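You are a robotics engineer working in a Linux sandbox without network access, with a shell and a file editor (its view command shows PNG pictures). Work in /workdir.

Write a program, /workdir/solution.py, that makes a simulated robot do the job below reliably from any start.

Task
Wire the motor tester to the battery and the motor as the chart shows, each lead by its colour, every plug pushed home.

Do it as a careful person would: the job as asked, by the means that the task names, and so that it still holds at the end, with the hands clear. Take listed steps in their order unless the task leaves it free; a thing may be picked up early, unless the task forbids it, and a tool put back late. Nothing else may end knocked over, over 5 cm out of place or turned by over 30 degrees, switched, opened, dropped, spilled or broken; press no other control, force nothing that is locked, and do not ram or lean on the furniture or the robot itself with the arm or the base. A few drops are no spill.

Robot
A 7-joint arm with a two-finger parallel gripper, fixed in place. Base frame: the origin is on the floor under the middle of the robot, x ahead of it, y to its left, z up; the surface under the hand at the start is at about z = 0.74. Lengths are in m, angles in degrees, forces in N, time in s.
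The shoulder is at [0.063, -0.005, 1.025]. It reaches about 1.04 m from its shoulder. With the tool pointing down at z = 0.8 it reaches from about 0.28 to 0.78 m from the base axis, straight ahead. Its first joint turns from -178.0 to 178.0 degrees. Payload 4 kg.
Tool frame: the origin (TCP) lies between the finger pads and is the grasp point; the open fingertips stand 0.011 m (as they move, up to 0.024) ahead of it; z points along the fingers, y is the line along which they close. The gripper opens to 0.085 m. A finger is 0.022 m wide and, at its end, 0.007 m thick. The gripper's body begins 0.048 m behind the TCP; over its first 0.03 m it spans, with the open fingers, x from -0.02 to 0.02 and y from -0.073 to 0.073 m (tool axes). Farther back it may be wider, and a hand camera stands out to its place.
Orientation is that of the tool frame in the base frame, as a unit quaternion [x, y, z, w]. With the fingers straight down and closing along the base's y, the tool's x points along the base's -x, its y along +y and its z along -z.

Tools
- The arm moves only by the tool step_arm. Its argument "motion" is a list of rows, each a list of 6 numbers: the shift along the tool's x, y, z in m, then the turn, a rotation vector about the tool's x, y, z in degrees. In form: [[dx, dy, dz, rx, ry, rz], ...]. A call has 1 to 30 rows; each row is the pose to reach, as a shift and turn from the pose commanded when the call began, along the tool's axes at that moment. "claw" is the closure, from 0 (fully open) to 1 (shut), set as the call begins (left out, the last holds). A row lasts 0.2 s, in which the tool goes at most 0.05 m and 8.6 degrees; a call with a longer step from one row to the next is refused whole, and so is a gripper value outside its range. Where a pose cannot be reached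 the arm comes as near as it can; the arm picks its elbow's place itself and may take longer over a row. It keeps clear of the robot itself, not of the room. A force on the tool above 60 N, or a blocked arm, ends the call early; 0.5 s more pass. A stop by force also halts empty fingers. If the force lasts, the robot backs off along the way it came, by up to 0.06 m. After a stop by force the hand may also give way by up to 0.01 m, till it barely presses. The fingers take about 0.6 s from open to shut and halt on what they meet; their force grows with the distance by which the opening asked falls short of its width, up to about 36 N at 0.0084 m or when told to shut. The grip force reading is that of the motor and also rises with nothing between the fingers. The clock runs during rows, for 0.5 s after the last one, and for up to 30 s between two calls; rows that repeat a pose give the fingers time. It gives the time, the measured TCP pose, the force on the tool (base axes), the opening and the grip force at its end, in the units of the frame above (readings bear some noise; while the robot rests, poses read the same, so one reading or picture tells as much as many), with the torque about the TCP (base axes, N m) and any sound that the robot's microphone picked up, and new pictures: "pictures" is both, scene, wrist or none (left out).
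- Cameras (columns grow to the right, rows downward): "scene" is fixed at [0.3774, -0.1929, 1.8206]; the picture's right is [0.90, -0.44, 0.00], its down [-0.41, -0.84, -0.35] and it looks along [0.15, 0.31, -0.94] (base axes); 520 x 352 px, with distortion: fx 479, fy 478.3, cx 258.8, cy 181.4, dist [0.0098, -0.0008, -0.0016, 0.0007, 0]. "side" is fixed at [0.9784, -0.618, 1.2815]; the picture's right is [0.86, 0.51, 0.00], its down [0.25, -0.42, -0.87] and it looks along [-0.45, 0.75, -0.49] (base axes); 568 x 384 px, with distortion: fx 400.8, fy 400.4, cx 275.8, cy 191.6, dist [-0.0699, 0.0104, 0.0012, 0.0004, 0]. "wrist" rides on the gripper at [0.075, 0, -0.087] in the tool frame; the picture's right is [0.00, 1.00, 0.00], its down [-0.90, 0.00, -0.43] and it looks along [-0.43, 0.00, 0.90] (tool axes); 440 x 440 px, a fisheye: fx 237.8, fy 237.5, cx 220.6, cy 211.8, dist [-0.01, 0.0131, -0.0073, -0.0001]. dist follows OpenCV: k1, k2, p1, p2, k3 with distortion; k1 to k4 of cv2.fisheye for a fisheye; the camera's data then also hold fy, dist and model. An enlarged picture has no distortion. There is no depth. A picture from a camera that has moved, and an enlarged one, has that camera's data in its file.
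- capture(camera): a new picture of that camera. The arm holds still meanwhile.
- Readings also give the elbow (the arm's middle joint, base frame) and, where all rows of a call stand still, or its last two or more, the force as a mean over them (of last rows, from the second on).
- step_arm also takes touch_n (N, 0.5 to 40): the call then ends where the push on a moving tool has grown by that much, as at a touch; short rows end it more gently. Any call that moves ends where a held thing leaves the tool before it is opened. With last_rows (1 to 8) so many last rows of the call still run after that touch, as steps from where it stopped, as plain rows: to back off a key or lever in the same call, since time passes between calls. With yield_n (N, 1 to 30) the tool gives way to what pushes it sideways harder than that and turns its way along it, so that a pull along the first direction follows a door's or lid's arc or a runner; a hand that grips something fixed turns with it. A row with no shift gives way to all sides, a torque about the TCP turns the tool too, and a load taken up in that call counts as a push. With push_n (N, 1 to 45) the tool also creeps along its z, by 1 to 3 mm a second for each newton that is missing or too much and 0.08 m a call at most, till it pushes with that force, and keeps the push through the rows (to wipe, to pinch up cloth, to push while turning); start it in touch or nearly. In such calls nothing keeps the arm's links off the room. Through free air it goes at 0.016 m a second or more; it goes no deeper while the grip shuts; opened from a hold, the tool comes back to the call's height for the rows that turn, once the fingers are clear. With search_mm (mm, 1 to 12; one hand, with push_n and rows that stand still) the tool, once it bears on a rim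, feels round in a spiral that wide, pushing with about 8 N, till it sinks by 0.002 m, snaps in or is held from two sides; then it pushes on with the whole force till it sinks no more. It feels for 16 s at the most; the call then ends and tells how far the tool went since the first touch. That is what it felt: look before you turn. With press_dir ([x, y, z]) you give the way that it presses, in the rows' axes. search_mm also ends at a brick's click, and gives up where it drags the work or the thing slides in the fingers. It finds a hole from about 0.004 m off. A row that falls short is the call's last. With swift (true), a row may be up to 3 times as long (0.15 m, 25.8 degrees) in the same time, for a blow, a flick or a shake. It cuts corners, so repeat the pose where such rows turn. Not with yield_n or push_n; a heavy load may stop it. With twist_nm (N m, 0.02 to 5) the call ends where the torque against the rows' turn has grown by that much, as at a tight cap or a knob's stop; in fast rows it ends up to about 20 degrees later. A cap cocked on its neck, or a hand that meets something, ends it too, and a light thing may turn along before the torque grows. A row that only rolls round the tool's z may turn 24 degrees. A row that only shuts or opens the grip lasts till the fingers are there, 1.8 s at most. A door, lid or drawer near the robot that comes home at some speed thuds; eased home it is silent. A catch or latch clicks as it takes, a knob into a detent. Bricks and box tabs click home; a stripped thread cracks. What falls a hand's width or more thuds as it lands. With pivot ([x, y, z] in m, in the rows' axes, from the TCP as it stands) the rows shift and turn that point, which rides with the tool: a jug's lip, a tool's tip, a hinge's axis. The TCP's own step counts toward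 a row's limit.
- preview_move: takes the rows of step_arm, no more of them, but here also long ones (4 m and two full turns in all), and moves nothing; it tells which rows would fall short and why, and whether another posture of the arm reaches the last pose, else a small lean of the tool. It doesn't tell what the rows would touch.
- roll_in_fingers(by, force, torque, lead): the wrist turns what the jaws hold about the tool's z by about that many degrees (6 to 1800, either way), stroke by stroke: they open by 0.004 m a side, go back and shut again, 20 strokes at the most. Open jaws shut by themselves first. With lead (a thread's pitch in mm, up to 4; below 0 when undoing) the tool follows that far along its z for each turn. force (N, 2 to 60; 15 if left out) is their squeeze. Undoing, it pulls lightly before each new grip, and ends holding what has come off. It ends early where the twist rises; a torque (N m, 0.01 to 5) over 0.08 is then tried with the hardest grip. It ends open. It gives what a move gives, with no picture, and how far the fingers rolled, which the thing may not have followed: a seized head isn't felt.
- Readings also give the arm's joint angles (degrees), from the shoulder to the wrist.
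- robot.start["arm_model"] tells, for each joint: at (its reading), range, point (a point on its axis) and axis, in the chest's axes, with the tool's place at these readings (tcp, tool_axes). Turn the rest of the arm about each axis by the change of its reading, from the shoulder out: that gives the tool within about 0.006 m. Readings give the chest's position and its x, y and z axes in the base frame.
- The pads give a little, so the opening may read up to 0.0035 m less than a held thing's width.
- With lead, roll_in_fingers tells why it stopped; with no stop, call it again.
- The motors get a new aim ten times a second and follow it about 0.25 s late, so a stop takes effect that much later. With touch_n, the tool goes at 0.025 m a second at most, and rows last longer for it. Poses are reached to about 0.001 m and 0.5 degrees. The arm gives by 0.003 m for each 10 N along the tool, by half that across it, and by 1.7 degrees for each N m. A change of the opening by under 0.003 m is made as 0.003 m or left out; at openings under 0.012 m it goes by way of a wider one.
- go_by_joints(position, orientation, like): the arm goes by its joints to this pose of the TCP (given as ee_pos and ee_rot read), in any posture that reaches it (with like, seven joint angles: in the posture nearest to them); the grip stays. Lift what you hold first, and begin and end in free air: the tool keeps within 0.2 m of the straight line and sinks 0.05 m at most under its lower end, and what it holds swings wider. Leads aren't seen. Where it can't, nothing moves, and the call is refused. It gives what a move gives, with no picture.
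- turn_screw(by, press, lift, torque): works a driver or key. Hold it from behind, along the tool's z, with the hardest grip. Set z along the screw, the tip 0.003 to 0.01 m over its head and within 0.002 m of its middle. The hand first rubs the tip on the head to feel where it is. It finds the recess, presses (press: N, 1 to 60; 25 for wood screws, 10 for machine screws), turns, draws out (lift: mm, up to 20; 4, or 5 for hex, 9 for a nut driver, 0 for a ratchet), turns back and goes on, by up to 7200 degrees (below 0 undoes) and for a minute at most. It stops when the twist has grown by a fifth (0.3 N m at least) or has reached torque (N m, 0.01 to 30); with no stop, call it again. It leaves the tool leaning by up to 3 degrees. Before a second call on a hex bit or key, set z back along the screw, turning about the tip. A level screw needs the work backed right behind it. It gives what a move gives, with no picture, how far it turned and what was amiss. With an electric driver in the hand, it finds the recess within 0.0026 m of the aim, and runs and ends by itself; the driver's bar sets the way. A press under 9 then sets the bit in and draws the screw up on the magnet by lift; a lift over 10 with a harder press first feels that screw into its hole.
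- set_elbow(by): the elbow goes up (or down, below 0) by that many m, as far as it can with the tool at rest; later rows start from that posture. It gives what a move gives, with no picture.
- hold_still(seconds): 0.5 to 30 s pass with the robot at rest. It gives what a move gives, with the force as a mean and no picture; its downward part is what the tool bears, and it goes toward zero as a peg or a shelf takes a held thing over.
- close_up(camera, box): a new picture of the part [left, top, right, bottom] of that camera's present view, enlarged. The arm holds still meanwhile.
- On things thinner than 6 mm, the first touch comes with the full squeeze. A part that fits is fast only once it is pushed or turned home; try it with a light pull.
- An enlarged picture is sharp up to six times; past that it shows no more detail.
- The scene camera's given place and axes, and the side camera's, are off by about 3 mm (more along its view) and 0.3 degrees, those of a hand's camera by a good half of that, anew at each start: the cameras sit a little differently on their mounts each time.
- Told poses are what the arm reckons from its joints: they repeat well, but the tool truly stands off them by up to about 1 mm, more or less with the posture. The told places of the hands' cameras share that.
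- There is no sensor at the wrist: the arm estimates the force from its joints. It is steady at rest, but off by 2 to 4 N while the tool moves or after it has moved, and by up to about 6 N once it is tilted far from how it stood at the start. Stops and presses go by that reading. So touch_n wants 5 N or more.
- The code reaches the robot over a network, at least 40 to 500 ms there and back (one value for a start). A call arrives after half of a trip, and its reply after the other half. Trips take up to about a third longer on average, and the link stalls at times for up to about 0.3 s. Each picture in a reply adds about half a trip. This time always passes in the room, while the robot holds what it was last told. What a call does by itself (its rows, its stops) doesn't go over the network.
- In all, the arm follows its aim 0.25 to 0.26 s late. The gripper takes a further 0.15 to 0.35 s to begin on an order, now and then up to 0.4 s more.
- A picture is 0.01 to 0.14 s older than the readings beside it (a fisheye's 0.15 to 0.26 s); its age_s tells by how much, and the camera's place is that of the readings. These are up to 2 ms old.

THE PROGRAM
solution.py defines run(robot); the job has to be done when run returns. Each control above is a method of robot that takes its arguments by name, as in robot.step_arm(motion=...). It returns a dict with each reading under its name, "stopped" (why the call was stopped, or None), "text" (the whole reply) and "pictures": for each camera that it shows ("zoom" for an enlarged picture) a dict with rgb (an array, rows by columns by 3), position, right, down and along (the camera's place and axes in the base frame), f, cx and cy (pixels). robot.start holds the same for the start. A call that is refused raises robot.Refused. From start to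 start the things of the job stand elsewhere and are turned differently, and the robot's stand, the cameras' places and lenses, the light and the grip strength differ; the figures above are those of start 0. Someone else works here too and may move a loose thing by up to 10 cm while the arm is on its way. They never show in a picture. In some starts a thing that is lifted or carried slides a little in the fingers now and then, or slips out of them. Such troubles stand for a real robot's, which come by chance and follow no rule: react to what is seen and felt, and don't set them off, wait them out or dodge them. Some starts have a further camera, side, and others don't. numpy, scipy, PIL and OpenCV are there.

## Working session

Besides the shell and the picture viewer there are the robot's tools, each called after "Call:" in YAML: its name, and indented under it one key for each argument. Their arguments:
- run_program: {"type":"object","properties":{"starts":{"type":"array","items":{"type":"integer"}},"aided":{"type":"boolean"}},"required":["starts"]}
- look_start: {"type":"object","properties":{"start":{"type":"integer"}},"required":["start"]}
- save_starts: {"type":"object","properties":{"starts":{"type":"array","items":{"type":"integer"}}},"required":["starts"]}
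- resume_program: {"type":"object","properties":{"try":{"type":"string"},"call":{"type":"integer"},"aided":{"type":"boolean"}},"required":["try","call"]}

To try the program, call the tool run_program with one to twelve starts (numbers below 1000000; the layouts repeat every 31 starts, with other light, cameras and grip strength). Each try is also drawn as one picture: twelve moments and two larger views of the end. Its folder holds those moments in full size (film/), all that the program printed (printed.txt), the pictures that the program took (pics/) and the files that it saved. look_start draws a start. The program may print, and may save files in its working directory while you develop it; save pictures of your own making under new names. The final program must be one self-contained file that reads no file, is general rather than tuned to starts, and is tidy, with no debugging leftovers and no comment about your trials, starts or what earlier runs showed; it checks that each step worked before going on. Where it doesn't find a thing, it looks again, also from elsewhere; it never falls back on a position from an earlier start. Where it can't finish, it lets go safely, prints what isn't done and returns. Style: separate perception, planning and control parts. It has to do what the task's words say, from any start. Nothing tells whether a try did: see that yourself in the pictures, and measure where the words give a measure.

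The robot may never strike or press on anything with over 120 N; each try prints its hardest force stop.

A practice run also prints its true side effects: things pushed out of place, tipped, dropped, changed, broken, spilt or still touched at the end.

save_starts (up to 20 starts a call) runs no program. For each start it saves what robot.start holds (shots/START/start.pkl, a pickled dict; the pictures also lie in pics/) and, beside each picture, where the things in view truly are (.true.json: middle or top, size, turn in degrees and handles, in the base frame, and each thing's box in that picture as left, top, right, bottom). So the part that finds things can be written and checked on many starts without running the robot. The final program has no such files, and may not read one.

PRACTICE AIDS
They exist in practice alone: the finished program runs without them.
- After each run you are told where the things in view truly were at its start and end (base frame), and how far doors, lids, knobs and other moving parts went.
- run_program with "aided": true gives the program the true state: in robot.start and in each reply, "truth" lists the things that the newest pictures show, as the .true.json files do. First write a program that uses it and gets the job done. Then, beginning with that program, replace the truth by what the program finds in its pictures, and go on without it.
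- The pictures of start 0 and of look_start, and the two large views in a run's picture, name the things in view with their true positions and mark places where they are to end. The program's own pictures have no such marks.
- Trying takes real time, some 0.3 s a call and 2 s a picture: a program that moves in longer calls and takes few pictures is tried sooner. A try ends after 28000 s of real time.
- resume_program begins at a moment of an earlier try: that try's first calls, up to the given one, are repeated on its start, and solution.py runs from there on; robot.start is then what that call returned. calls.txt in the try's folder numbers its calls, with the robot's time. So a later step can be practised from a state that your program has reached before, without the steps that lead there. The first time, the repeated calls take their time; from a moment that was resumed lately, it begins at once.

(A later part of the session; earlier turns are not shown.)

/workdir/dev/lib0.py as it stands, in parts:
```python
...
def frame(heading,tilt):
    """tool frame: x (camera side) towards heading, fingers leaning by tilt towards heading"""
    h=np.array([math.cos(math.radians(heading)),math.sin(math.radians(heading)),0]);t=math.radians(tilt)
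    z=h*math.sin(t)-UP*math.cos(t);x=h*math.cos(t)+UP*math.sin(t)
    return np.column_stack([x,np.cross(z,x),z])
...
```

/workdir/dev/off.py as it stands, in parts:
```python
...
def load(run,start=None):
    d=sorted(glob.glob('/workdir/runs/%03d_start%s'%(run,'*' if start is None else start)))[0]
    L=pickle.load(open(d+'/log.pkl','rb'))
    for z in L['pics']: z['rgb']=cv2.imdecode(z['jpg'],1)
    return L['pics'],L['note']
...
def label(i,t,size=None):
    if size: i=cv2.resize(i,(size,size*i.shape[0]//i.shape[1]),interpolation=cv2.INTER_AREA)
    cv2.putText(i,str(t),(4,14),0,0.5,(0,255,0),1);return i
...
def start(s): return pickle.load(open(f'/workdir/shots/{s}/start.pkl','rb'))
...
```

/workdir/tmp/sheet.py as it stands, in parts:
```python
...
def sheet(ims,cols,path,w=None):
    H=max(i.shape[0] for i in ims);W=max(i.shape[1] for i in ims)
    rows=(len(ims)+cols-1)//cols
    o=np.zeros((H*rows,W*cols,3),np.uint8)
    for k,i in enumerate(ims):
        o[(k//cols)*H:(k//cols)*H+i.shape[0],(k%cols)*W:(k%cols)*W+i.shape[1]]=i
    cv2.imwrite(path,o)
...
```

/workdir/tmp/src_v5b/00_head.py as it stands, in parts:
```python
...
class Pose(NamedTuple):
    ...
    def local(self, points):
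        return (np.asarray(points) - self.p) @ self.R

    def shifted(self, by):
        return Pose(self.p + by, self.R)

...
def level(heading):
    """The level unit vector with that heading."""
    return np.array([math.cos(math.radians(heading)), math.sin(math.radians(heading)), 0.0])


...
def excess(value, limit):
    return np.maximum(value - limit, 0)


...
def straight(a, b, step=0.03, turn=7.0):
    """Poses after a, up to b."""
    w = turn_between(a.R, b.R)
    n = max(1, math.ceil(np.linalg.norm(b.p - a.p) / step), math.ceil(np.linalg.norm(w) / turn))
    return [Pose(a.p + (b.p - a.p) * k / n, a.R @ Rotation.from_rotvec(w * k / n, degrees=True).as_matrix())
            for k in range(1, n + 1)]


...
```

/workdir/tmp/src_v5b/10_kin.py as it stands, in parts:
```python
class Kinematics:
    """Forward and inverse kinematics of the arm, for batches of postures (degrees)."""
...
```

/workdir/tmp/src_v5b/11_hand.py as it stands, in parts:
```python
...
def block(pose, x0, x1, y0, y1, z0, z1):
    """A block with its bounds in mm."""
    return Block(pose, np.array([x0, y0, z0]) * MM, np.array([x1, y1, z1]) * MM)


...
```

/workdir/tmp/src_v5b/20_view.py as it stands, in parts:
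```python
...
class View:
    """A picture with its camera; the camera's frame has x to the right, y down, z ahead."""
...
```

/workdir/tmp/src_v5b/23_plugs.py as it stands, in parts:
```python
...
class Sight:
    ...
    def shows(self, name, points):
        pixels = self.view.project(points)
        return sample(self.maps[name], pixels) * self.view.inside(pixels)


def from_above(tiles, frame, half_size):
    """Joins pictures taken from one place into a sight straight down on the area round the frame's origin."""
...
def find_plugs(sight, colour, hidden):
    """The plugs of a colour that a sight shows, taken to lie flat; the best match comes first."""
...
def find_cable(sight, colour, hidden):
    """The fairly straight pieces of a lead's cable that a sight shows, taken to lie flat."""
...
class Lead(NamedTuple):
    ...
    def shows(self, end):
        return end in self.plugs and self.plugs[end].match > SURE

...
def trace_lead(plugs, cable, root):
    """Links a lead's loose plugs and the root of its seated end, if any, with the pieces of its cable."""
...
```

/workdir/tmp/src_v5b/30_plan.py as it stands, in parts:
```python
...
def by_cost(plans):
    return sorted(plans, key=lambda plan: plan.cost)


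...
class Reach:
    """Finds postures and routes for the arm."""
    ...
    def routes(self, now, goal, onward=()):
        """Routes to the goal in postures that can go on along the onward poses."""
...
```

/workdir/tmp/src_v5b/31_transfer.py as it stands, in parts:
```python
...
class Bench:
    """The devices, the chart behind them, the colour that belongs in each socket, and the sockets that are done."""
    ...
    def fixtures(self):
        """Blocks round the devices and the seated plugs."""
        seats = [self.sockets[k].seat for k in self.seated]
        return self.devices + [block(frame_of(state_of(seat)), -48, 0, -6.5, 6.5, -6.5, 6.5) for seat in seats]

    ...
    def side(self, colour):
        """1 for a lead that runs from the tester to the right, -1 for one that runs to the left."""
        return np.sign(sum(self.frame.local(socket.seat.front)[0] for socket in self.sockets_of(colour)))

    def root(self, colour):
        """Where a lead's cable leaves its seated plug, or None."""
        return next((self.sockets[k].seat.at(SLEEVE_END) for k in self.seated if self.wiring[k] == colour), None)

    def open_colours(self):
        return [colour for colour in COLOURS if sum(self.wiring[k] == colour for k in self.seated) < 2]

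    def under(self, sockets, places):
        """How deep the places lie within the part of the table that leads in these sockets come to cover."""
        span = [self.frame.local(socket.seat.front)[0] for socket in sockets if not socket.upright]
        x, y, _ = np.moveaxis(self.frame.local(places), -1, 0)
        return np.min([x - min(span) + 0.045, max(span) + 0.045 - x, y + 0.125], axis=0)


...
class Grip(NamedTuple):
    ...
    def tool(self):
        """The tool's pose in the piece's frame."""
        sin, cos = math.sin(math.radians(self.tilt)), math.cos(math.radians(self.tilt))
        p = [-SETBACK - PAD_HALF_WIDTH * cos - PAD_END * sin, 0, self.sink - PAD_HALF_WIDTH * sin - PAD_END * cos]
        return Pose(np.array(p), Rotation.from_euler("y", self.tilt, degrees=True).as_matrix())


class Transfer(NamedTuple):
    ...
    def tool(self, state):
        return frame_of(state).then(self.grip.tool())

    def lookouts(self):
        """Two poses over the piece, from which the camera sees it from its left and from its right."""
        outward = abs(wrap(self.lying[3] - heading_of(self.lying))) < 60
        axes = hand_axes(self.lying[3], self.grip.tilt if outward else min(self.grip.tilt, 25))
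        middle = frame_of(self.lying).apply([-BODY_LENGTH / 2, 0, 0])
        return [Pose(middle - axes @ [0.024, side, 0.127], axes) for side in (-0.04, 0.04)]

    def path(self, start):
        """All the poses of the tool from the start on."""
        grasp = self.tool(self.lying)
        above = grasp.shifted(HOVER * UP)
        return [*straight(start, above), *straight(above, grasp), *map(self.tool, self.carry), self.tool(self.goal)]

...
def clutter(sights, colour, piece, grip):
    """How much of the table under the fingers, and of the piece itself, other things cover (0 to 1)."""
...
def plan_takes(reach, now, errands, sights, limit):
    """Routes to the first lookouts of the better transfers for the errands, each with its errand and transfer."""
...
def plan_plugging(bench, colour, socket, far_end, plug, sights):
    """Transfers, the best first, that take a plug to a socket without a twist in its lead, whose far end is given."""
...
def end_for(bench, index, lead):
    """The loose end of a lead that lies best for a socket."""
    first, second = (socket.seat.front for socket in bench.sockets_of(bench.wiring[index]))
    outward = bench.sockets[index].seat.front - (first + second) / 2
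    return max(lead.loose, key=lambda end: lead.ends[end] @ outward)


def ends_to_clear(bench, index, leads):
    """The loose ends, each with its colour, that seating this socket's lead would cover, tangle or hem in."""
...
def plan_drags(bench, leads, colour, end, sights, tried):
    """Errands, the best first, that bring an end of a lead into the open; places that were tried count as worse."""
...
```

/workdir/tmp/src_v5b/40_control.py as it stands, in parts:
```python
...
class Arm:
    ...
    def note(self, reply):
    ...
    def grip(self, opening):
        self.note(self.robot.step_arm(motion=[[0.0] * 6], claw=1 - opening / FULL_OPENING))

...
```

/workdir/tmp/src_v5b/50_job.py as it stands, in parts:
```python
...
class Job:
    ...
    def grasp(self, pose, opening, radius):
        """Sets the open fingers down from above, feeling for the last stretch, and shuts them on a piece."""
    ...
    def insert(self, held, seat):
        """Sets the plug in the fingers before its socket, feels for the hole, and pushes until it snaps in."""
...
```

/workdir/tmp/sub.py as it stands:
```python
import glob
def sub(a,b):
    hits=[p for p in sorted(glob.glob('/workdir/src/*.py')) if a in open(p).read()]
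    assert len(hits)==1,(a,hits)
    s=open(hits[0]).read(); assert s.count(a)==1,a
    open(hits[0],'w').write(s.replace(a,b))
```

View /workdir/tmp/a.png

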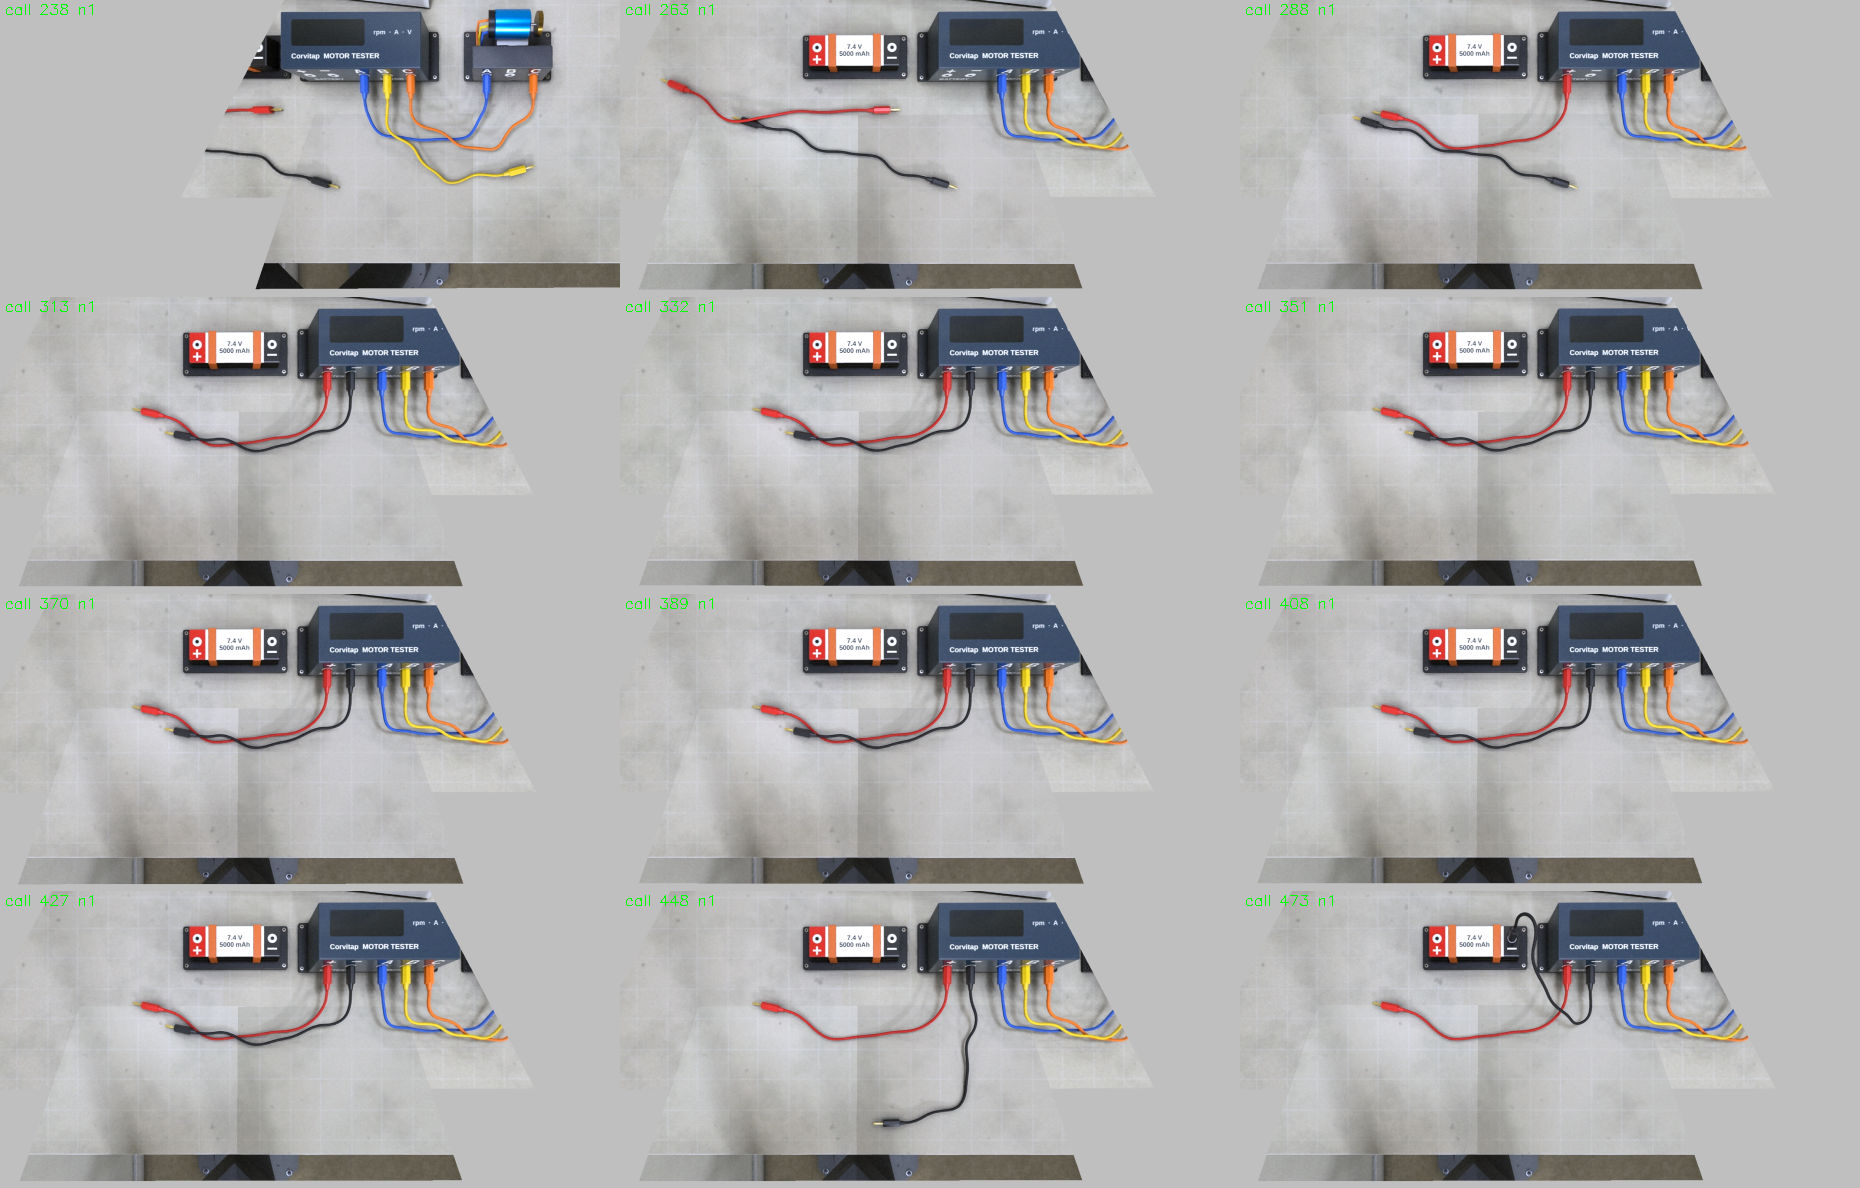

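Call:
resume_program:
  try: "046_start3006"
  call: 326

```text
start 3006: the program ran to its end; ended at 602 s after 3 calls; force stops 0; side effects: mt red lead is still touched; picture: runs/049_start3006/film.png
truly, at the start (base frame, m): black lead middle [0.292, 0.365, 0.743]; black plug middle [0.216, 0.511, 0.746], turned 54.0 degrees; black plug middle [0.368, 0.218, 0.746], turned 131.0 degrees; red lead middle [0.38, 0.416, 0.743]; red plug middle [0.306, 0.573, 0.746], turned 52.0 degrees; red plug middle [0.466, 0.262, 0.746], turned 78.0 degrees; blue lead middle [0.667, 0.071, 0.743]; blue plug middle [0.556, 0.176, 0.746], turned -134.0 degrees; blue plug middle [0.782, -0.03, 0.746], turned 48.0 degrees; yellow lead middle [0.477, 0.073, 0.743]; yellow plug middle [0.34, 0.14, 0.746], turned -116.0 degrees; yellow plug middle [0.615, 0.006, 0.746], turned 178.0 degrees; orange lead middle [0.562, 0.058, 0.743]; orange plug middle [0.447, 0.158, 0.746], turned 48.0 degrees; orange plug middle [0.674, -0.047, 0.746], turned -180.0 degrees
truly, at the end (base frame, m): black lead middle [0.369, 0.318, 0.754]; black plug middle [0.257, 0.432, 0.746], turned 33.0 degrees; black plug middle [0.501, 0.305, 0.774], turned 175.0 degrees; red lead middle [0.339, 0.358, 0.75]; red plug middle [0.246, 0.496, 0.746], turned -164.0 degrees; red plug middle [0.477, 0.33, 0.774], turned 136.0 degrees; blue lead middle [0.55, 0.159, 0.764]; blue plug middle [0.535, 0.271, 0.774], turned -3.0 degrees; blue plug middle [0.665, 0.141, 0.774], turned 102.0 degrees; yellow lead middle [0.573, 0.134, 0.769]; yellow plug middle [0.559, 0.247, 0.774], turned 173.0 degrees; yellow plug middle [0.689, 0.117, 0.774], turned -24.0 degrees; orange lead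 middle [0.599, 0.108, 0.766]; orange plug middle [0.584, 0.222, 0.774], turned 175.0 degrees; orange plug middle [0.714, 0.092, 0.774], turned -69.0 degrees; wiring chart middle [0.636, 0.522, 0.873], turned -52.0 degrees
clock: 600.5
ee_pos: [0.3324, 0.3236, 0.7662]
ee_rot: [0.951, -0.311, -0.003, -0.001]
contact_force: [-1.7, -0.4, 7.9]
torque: [0.01, -0.32, 0.04]
width: 0.0141
grasp_force: 0.1
joint angles: [45.3, 39.9, -6.1, 110.7, 7.2, 29.8, -92.5]
elbow: [0.253, 0.1881, 1.348]
joints allow a turn about the tool's z of: [150.0, -320.0]
chest position: [-0.0001, -0.0001, 1.0248]
chest axes: [[1.0, 0.0, 0.0001], [0.0, 1.0, 0.0001], [-0.0001, -0.0001, 1.0]]
```

```bash
cd /workdir && cat > tmp/rp.py <<'E'
"""helpers for replaying decisions of a plain run"""
import sys; sys.path.insert(0,'/workdir')
from dev.off import *
class Plain:
    def __init__(s,run,st,fr_run):
        s.d='/workdir/runs/%03d_start%d'%(run,st)
        pics,s.note=load(fr_run,st);s.q=pics[-1]['q']
        s.calls=[l.split() for l in open(s.d+'/calls.txt')]
        files=sorted(glob.glob(s.d+'/pics/*_zoom.json'),key=lambda f:int(f.split('/')[-1].split('_')[0]))
        s.num=dict(zip([int(c[0]) for c in s.calls if c[3]=='close_up'],files))
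        s.bench=Bench({k:Pose(*v) for k,v in s.note['poses'].items()})
        w=[l for l in s.note['ev'] if '] wiring' in l][0].split()[2]
        s.bench.wiring=tuple(dict(r='red',k='black',b='blue',y='yellow',o='orange')[c] for c in w)
        s.reach=Reach(Kinematics(start(st%31)))
    def pic(s,n):
        f=s.num[n][:-5];z=json.load(open(f+'.json'));z['rgb']=cv2.imread(f+'.png')[:,:,::-1];return View(z)
    def survey(s,firsts,needed):
        b=s.bench;leads={};sights=[]
        plugs,cable=({c:[] for c in b.open_colours()} for _ in range(2))
        for x,n in zip(np.array([0.19,-0.19,0.37,0])*b.side(needed)-0.02,firsts):
            si=from_above([s.pic(n+k) for k in range(4)],b.frame.shifted(b.frame.R@[x,-0.11,0]),(0.32,0.22));sights.append(si)
            for c in plugs:
                plugs[c]+=find_plugs(si,c,b.fixtures());cable[c]+=find_cable(si,c,b.fixtures())
                if plugs[c] or cable[c]: leads[c]=trace_lead(plugs[c],cable[c],b.root(c))
        return leads,sights
    def loc(s,p): return (s.bench.frame.local(p)*1e3).round().astype(int).tolist()
E
cat > tmp/w7.py <<'E'
from rp import *
P=Plain(46,3006,47);b=P.bench;b.seated=set(range(2,10))
leads,sights=P.survey([313],'black');lead=leads['black']
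plug=lead.plugs[1];print(P.loc(plug.middle),plug.match)
for t in plan_plugging(b,'black',b.sockets[1],lead.ends[0],plug,sights)[:6]:
    f,s2=t.lookouts();r=P.reach.routes(P.q,f,straight(f,s2)+t.path(s2))
    print('plug',t.grip,round(t.cost),'clut %.2f'%clutter(sights,'black',plug,t.grip),[round(x.cost) for x in by_cost(r)[:2]])
for e in plan_drags(b,leads,'black',1,sights,[]):
    ts=e.plan(e.piece,sights);o=[]
    for t in ts[:3]:
        f,s2=t.lookouts();r=P.reach.routes(P.q,f,straight(f,s2)+t.path(s2));o.append((t.grip.tilt,round(t.cost),[round(x.cost) for x in by_cost(r)[:1]]))
    print('plug' if e.piece.is_plug else 'cable',P.loc(e.piece.middle),'cost %.0f'%e.cost,np.round(e.plan.args[2]@b.frame.R,2),o)
ims=[label(bgr(P.pic(n)),n,300) for n in (320,323,339,342,358,361,377,380,396,399,415,418,434,437)];sheet(ims,6,'tmp/a.png')
E
cd tmp && python w7.py; cd ..; ls tmp/a.png tmp/tmp 2>&1
```

```text
[-305, -94, 6] 0.8811811584761586
plug Grip(tilt=45, opening=0.02, sink=np.float64(0.0047)) 44 clut 0.21 [3, 3]
plug Grip(tilt=45, opening=0.02, sink=np.float64(0.0047)) 44 clut 0.21 [3, 4]
plug Grip(tilt=55, opening=0.02, sink=np.float64(0.0047)) 45 clut 0.20 [4, 8]
plug Grip(tilt=55, opening=0.02, sink=np.float64(0.0047)) 45 clut 0.20 [4, 7]
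plug Grip(tilt=45, opening=0.02, sink=np.float64(0.0047)) 46 clut 0.21 [3, 3]
plug Grip(tilt=45, opening=0.02, sink=np.float64(0.0047)) 46 clut 0.21 [4, 5]
cable [-218, -108, 2] cost 10 [ 0.08 -0.06  0.  ] [(0, 52, [2]), (0, 52, [7]), (20, 56, [2])]
cable [-177, -117, 2] cost 10 [ 0.13 -0.07  0.  ] [(0, 23, [7]), (0, 24, [2]), (20, 29, [])]
cable [-210, -112, 2] cost 10 [ 0.07 -0.07  0.  ] [(0, 49, [2]), (20, 55, [4]), (0, 56, [8])]
cable [-236, -101, 2] cost 10 [ 0.1  -0.07  0.  ] [(0, 34, [7]), (20, 40, [20]), (40, 46, [])]
cable [-205, -114, 2] cost 10 [ 0.07 -0.07  0.  ] [(0, 39, [2]), (20, 46, [2]), (40, 53, [3])]
cable [-229, -103, 2] cost 10 [ 0.1  -0.07  0.  ] [(0, 50, [7]), (20, 55, [20]), (0, 58, [2])]
cable [-198, -116, 2] cost 10 [ 0.07 -0.07  0.  ] [(0, 34, [2]), (0, 37, [7]), (20, 41, [3])]
plug [-305, -94, 6] cost 10 [ 0.16 -0.1   0.  ] [(0, 41, [2]), (20, 48, [2]), (40, 55, [3])]
cable [-262, -100, 2] cost 11 [ 0.14 -0.06  0.  ] [(0, 41, [2]), (20, 47, [3]), (0, 51, [7])]
cable [-243, -100, 2] cost 11 [ 0.13 -0.07  0.  ] [(0, 32, [7]), (0, 33, [2]), (20, 38, [21])]
cable [-251, -100, 2] cost 11 [ 0.14 -0.06  0.  ] [(0, 32, [2]), (20, 38, [3]), (40, 44, [3])]
cable [-188, -118, 2] cost 12 [ 0.13 -0.07  0.  ] [(0, 29, [2]), (0, 31, [7]), (20, 35, [3])]
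cable [-168, -115, 2] cost 17 [ 0.14 -0.06  0.  ] [(0, 23, [4]), (0, 25, [6]), (20, 30, [4])]
cable [-157, -113, 2] cost 25 [ 0.11 -0.06  0.  ] [(0, 24, [6]), (0, 25, [3]), (20, 30, [20])]
cable [-150, -111, 2] cost 27 [ 0.13 -0.04  0.  ] [(0, 28, [6]), (0, 29, [4]), (20, 34, [15])]
cable [-140, -108, 2] cost 30 [ 0.07 -0.04  0.  ] [(0, 32, [6]), (0, 32, [3]), (20, 38, [19])]
cable [-131, -106, 2] cost 31 [ 0.06 -0.03  0.  ] [(0, 33, [6]), (0, 33, [3]), (20, 39, [3])]
cable [-123, -103, 2] cost 32 [ 0.06 -0.03  0.  ] [(0, 30, [3]), (0, 31, [6]), (20, 37, [16])]
cable [-115, -100, 2] cost 33 [ 0.06 -0.03  0.  ] [(0, 31, [3]), (0, 32, [6]), (20, 37, [3])]
cable [-106, -95, 2] cost 38 [ 0.07 -0.01  0.  ] [(0, 31, [6]), (0, 32, [4]), (20, 37, [10])]
cable [-97, -91, 2] cost 40 [ 0.07 -0.01  0.  ] [(0, 33, [6]), (0, 33, [6]), (20, 39, [8])]
cable [-80, -87, 2] cost 44 [0.06 0.   0.  ] [(0, 13, [7]), (0, 17, [6]), (20, 19, [7])]
cable [-90, -89, 2] cost 46 [0.06 0.   0.  ] [(0, 31, [6]), (0, 33, [6]), (20, 36, [7])]
cable [-72, -86, 2] cost 59 [0.04 0.01 0.  ] [(0, 4, [7])]
cable [-63, -84, 2] cost 60 [0.04 0.01 0.  ] [(0, 3, [7])]
cable [-55, -81, 2] cost 72 [0.03 0.03 0.  ] []
cable [-47, -75, 2] cost 77 [0.03 0.03 0.  ] []
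cable [-41, -68, 2] cost 84 [0.01 0.01 0.  ] []
cable [-38, -61, 2] cost 87 [0.01 0.01 0.  ] []
cable [-36, -56, 2] cost 99 [-0.    0.03  0.  ] []
ls: cannot access 'tmp/tmp': No such file or directory
tmp/a.png
```

View /workdir/tmp/a.png

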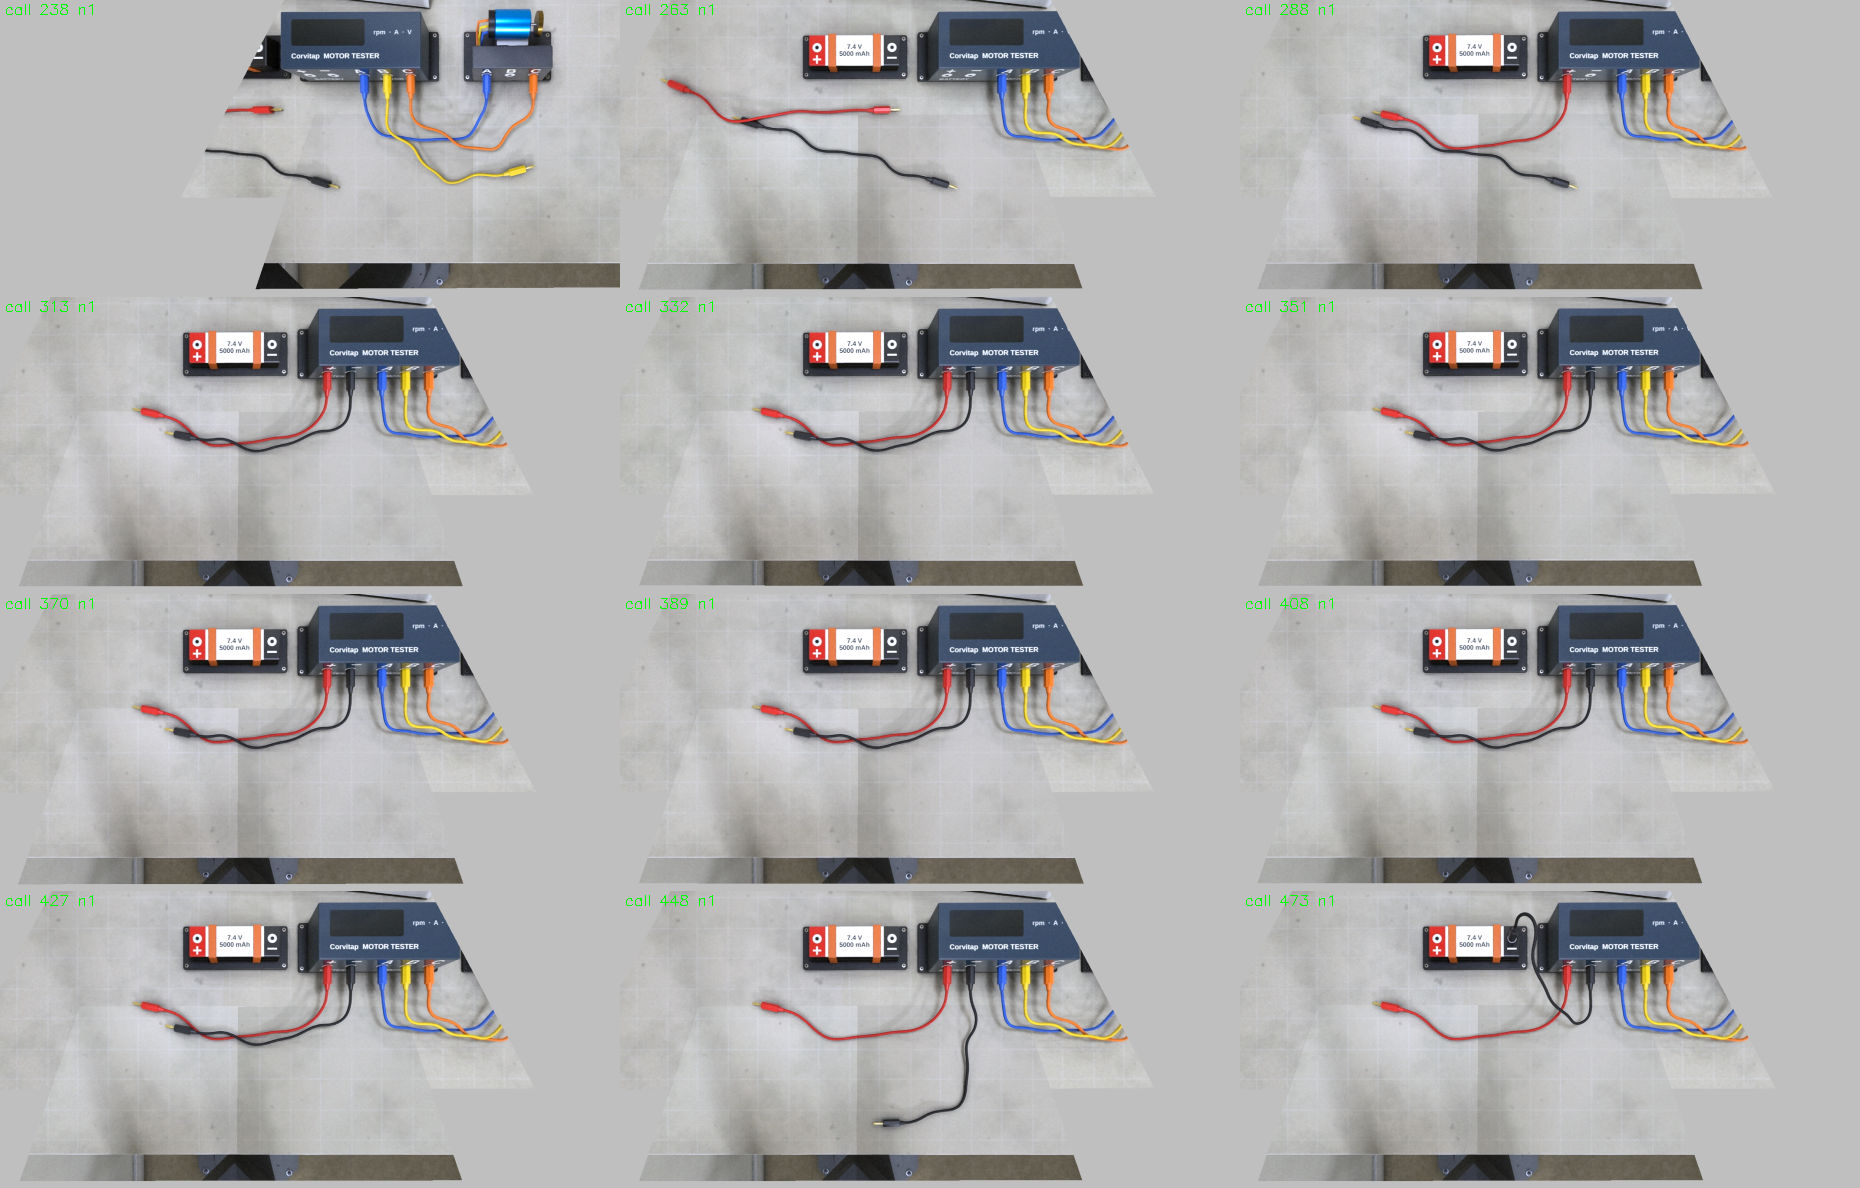

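```bash
cd /workdir && cat tmp/sheet.py; ls -la tmp/a.png
```

```text
import cv2,numpy as np,pickle,sys
def sheet(ims,cols,path,w=None):
    H=max(i.shape[0] for i in ims);W=max(i.shape[1] for i in ims)
    rows=(len(ims)+cols-1)//cols
    o=np.zeros((H*rows,W*cols,3),np.uint8)
    for k,i in enumerate(ims):
        o[(k//cols)*H:(k//cols)*H+i.shape[0],(k%cols)*W:(k%cols)*W+i.shape[1]]=i
    cv2.imwrite(path,o)
if __name__=='__main__':
  for a in (0,12,24):
    ims=[]
    for s in range(a,min(a+12,31)):
        i=cv2.imread(f'shots/{s}/pics/000_scene.png');cv2.putText(i,str(s),(5,20),0,0.7,(0,0,255),2);ims.append(i)
    sheet(ims,3,f'tmp/sc{a}.png')
-rw-r--r-- 1 agent agent 2335332 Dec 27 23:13 tmp/a.png
```

```bash
cd /workdir && PYTHONPATH=tmp python tmp/w7.py > /dev/null; ls -la tmp/a.png
```

```text
-rw-r--r-- 1 agent agent 2335332 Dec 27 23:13 tmp/a.pngTraceback (most recent call last):
  File "/workdir/tmp/w7.py", line 1, in <module>
    from rp import *
  File "/workdir/tmp/rp.py", line 3, in <module>
    from dev.off import *
  File "/workdir/dev/off.py", line 3, in <module>
    for _f in sorted(glob.glob('/workdir/src/*.py')): exec(compile(open(_f).read(),_f,'exec'),globals())
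                                                      ~~~~^^^^^^^^^^^^^^^^^^^^^^^^^^^^^^^^^^^^^^^^^^^^^^
  File "/workdir/src/00_head.py", line 13, in <module>
    import cv2
ModuleNotFoundError: No module named 'cv2'
```

View /workdir/tmp/a.png

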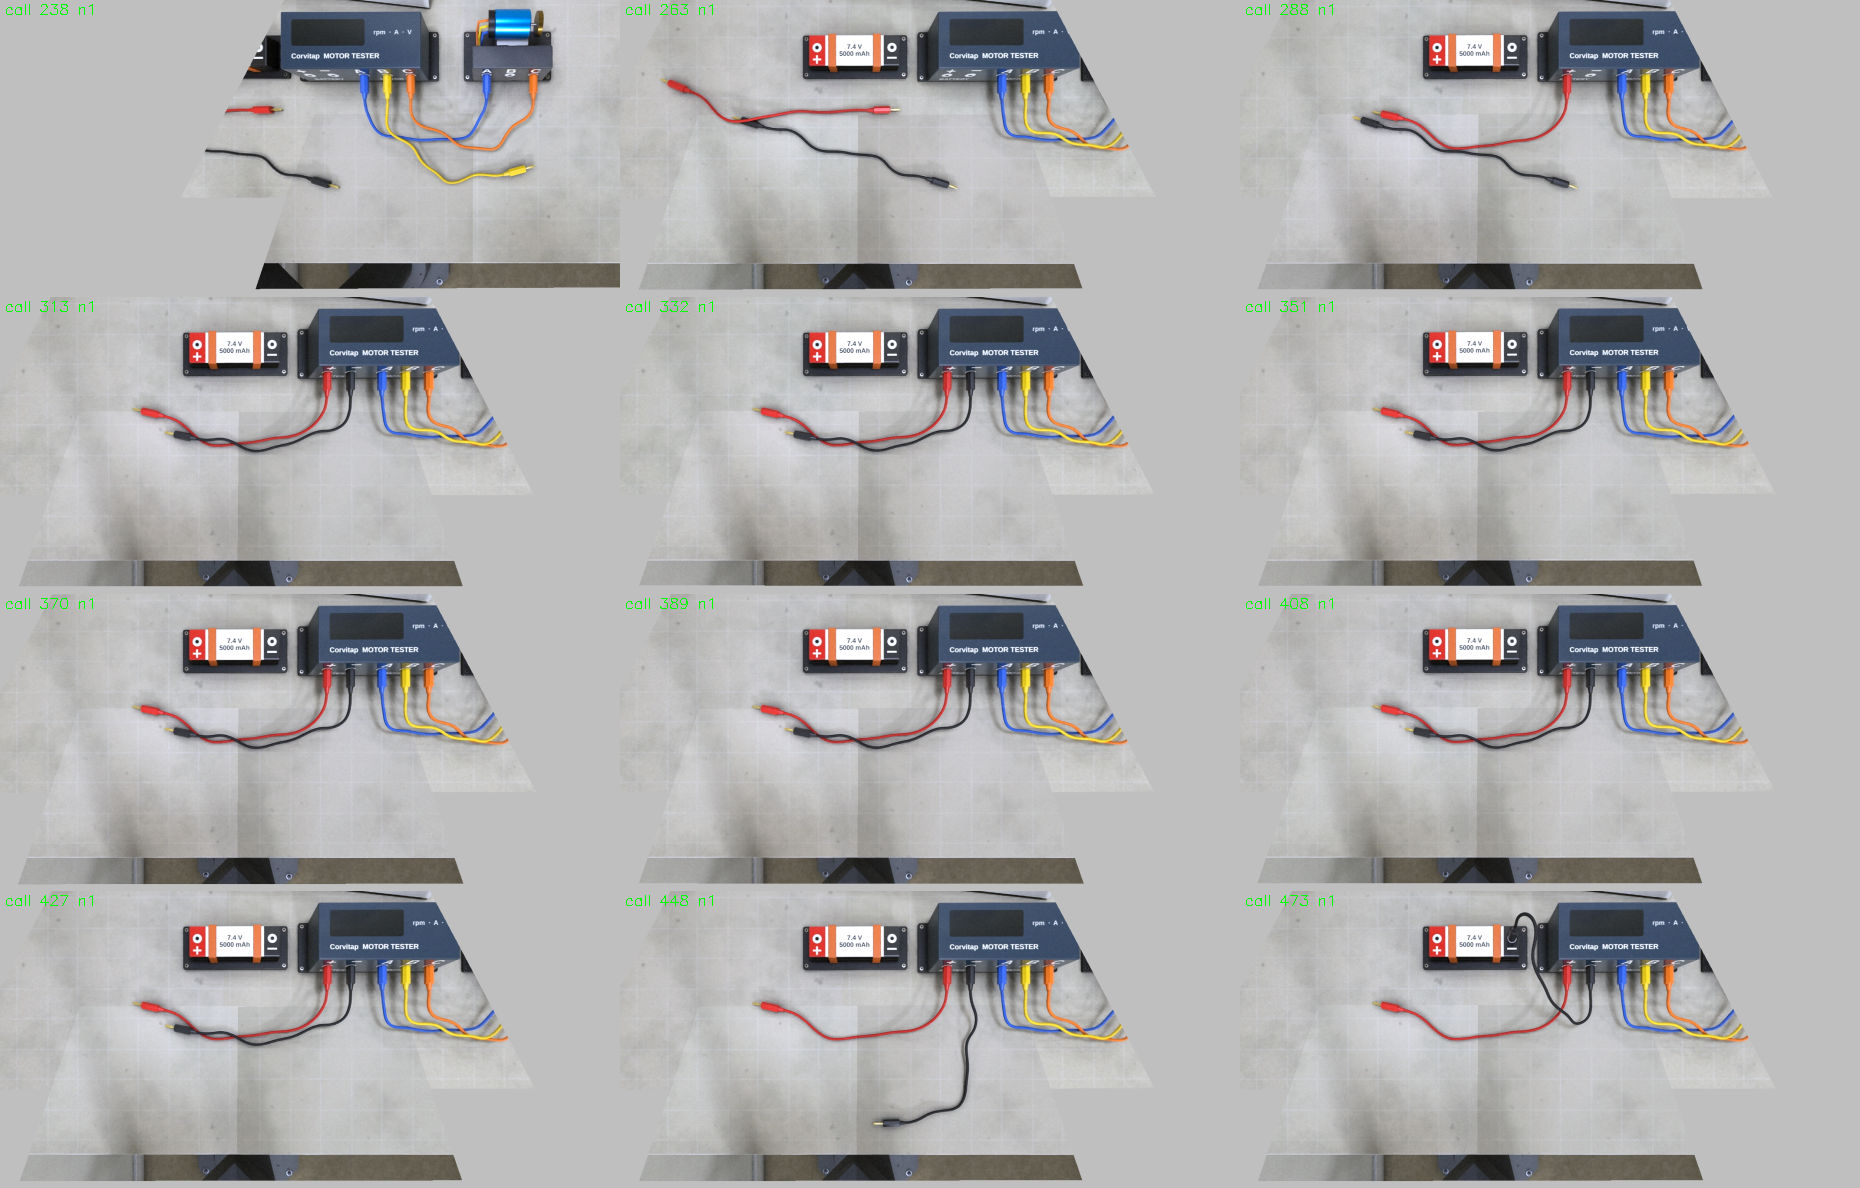

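```bash
cd /workdir && python tmp/w7.py > /dev/null; ls -la tmp/a.png
```

```text
-rw-r--r-- 1 agent agent 1630640 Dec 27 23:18 tmp/a.png
```

View /workdir/tmp/a.png

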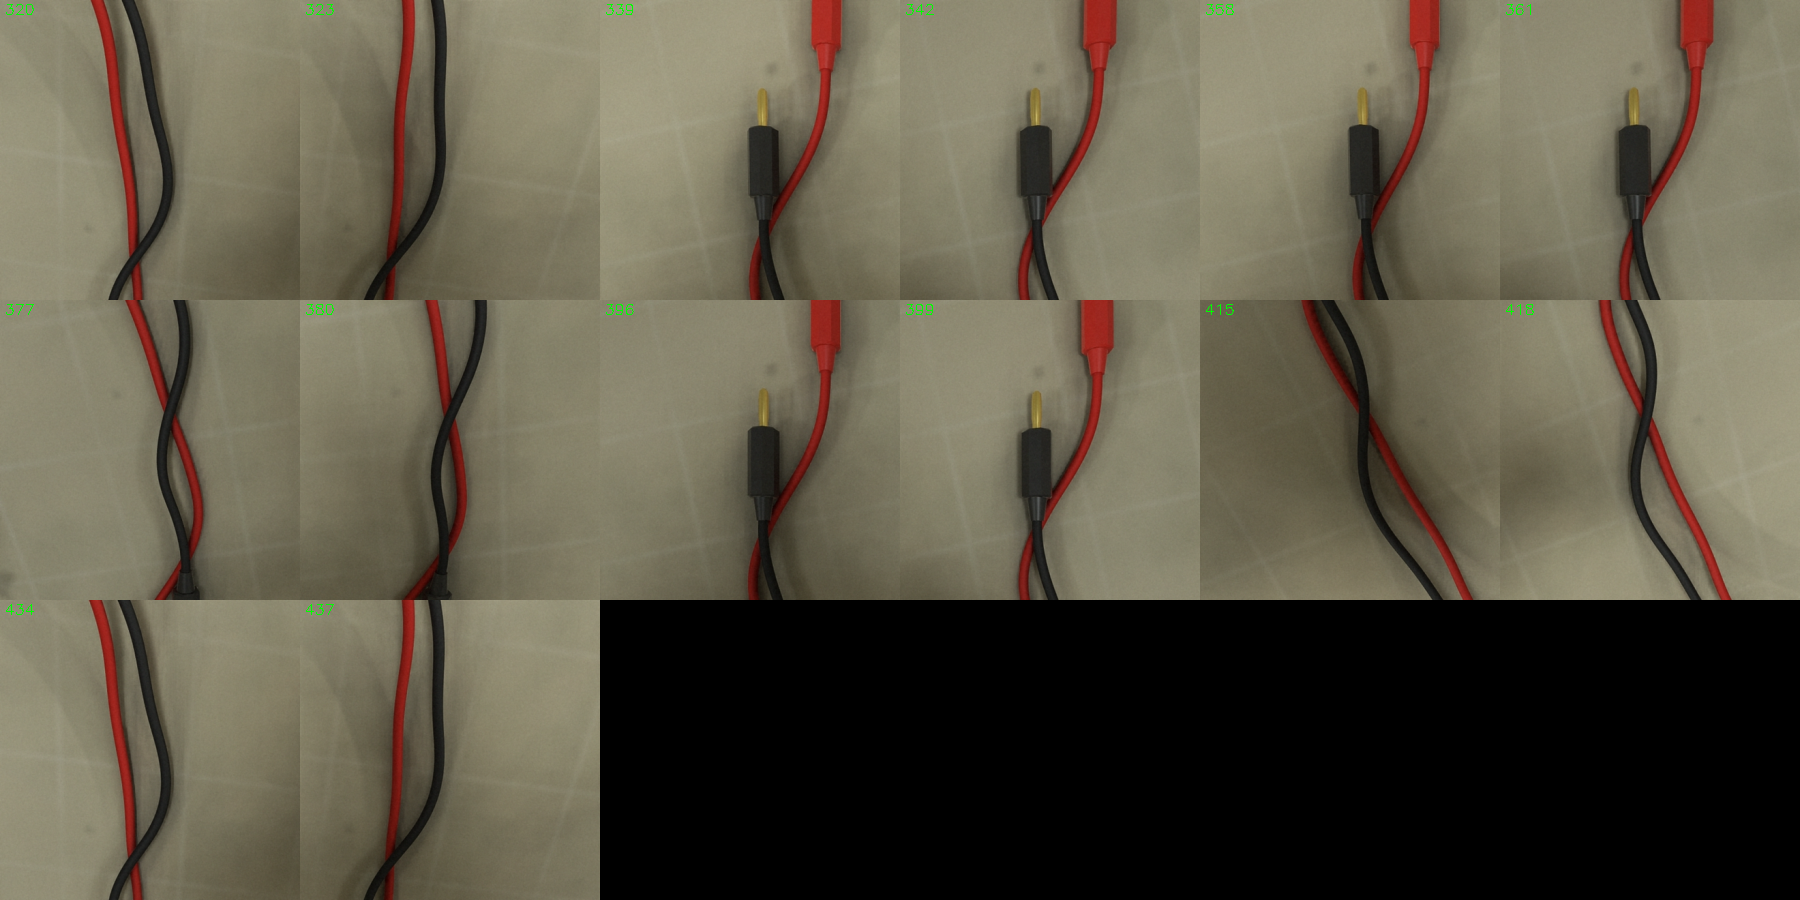

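```bash
cd /workdir && python - <<'E'
import sys; sys.path.insert(0,'tmp')
from sub import sub
sub('''# About where the chart leans behind the tester, in the tester's frame.
CHART_PLANE = Pose(np.array([0, 0.09, 0]), Rotation.from_euler("x", -36, degrees=True).as_matrix())
''','''# In the tester's frame: about where the chart leans, and how far to the sides and the front there is room to work.
CHART_PLANE = Pose(np.array([0, 0.09, 0]), Rotation.from_euler("x", -36, degrees=True).as_matrix())
SIDE_LIMIT = 0.5
FRONT_LIMIT = -0.28
''')
sub('''        return self.fixtures() + [block(self.chart, -245, 245, -12, 200, 0, 340)]
''','''        """Blocks round the fixtures, the chart, and the wall at the table's left end."""
        return self.fixtures() + [block(self.chart, -245, 245, -12, 200, 0, 340),
                                  block(self.frame, -900, -660, -900, 900, 0, 900)]
''')
sub('''    return (200 * crowd + 600 * excess(0.07, room) + 300 * excess(bench.under(bench.sockets, places), -0.03)
            + 200 * excess(y, -0.03) + 1000 * excess(-0.25, y) + 150 * excess(0, bench.side(colour) * (x + 0.03))
            + 300 * (excess(radius, 0.72) + excess(0.38, radius)))
''','''    return (200 * crowd + 600 * excess(0.07, room) + 300 * excess(bench.under(bench.sockets, places), -0.03)
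            + 200 * excess(y, -0.03) + 150 * excess(0, bench.side(colour) * (x + 0.03))
            + 1000 * excess(bench.beyond(places), -0.03) + 300 * (excess(radius, 0.72) + excess(0.38, radius)))
''')
sub('''    costs[bench.frame.local(goals)[..., 1] < -0.28] = math.inf
''','''    costs[bench.beyond(goals) > 0] = math.inf
''')
sub('''        return np.min([x - min(span) + 0.045, max(span) + 0.045 - x, y + 0.125], axis=0)
''','''        return np.min([x - min(span) + 0.045, max(span) + 0.045 - x, y + 0.125], axis=0)

    def beyond(self, places):
        """How far the places lie outside the part of the table that is safely away from its edges."""
        x, y, _ = np.moveaxis(self.frame.local(places), -1, 0)
        return np.maximum(np.abs(x) - SIDE_LIMIT, FRONT_LIMIT - y)
''')
sub('''    points.append([[*(47 * level(angle)[:2]), z] for angle in range(0, 360, 30) for z in range(-95, -200, -25)])
''','''    points.append([[*(47 * level(angle)[:2]), z] for angle in range(0, 360, 30)
                   for z in (*range(-95, -200, -25), -240, -285, -330)])
''')
sub('''    """Points on the outside of the fingers, the gripper's body and the cameras, in the tool frame."""''',
    '''    """Points on the outside of the fingers, the gripper's body, the wrist and the cameras, in the tool frame."""''')
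sub('''    def grasp(self, pose, opening, radius):
''','''    def grasp(self, pose, opening, radius, leeway=2.5 * MM):
''')
sub('''        if np.linalg.norm(self.arm.pose.p - pose.p) > 2.5 * MM:
''','''        if np.linalg.norm(self.arm.pose.p - pose.p) > leeway:
''')
sub('''        The more steps have been in vain, the more awkward a grip it puts up with.
''','''        The more steps have been in vain, the more awkward a grip it puts up with, even a finger on another cable.
''')
sub('''            self.grasp(transfer.tool(transfer.lying), transfer.grip.opening, piece.radius)
''','''            leeway = (2.5 + min(self.failures, 2)) * MM
            self.grasp(transfer.tool(transfer.lying), transfer.grip.opening, piece.radius, leeway)
''')
E
cat > tmp/w8.py <<'E'
from rp import *
P=Plain(46,3007,47);b=P.bench;b.seated={2,4,5,6,7,8,9}
for firsts in ([346,352,358],[379,385,391,397],[497,503,509,515],[654,660,666,672],[770,776,782]):
    leads,sights=P.survey(firsts,'black');lead=leads['black']
    print(firsts[0],[(P.loc(lead.ends[k]),lead.shows(k)) for k in lead.loose],ends_to_clear(b,3,leads),end_for(b,3,lead))
    for colour,end in (ends_to_clear(b,3,leads) or [('black',end_for(b,3,lead))])[:1]:
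        o=plan_takes(P.reach,P.q,plan_drags(b,leads,colour,end,sights,[]),sights,40)
        for r,e,t in sorted(o,key=lambda x:x[0].cost)[:2]: print('   ',e.piece.is_plug,P.loc(e.piece.middle),'->',P.loc(t.goal[:3]),round(e.cost),round(t.cost),round(r.cost))
E
python tmp/w8.py; cat src/*.py | awk 'length>120' | wc -l
```

```text
346 [([-391, 5, 6], np.True_), ([-155, -132, 6], np.True_)] [] 1
    False [-199, -40, 2] -> [-281, -187, 6] 20 2 24
    False [-199, -40, 2] -> [-281, -187, 6] 20 2 24
379 [([-347, -69, 6], np.True_), ([-618, -29, 2], False)] [('black', 1)] 0
    False [-400, -69, 2] -> [-244, -71, 6] 14 0 16
    False [-408, -70, 2] -> [-266, -85, 6] 14 0 16
497 [([-398, -80, 6], np.True_), ([-627, -55, 2], False)] [('black', 1)] 0
    False [-554, -77, 2] -> [-413, -203, 6] 12 0 15
    False [-554, -77, 2] -> [-413, -203, 6] 12 0 15
654 [([-411, -105, 6], np.True_), ([-627, -107, 2], False)] [('black', 1)] 0
    False [-541, -152, 2] -> [-385, -210, 6] 11 0 14
    False [-541, -152, 2] -> [-385, -210, 6] 11 0 14
770 [([-407, -108, 6], np.True_), ([-614, -112, 6], np.True_)] [('black', 1)] 0
    False [-528, -220, 2] -> [-330, -207, 6] 15 0 17
    False [-548, -217, 2] -> [-349, -198, 6] 14 0 18
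0
```

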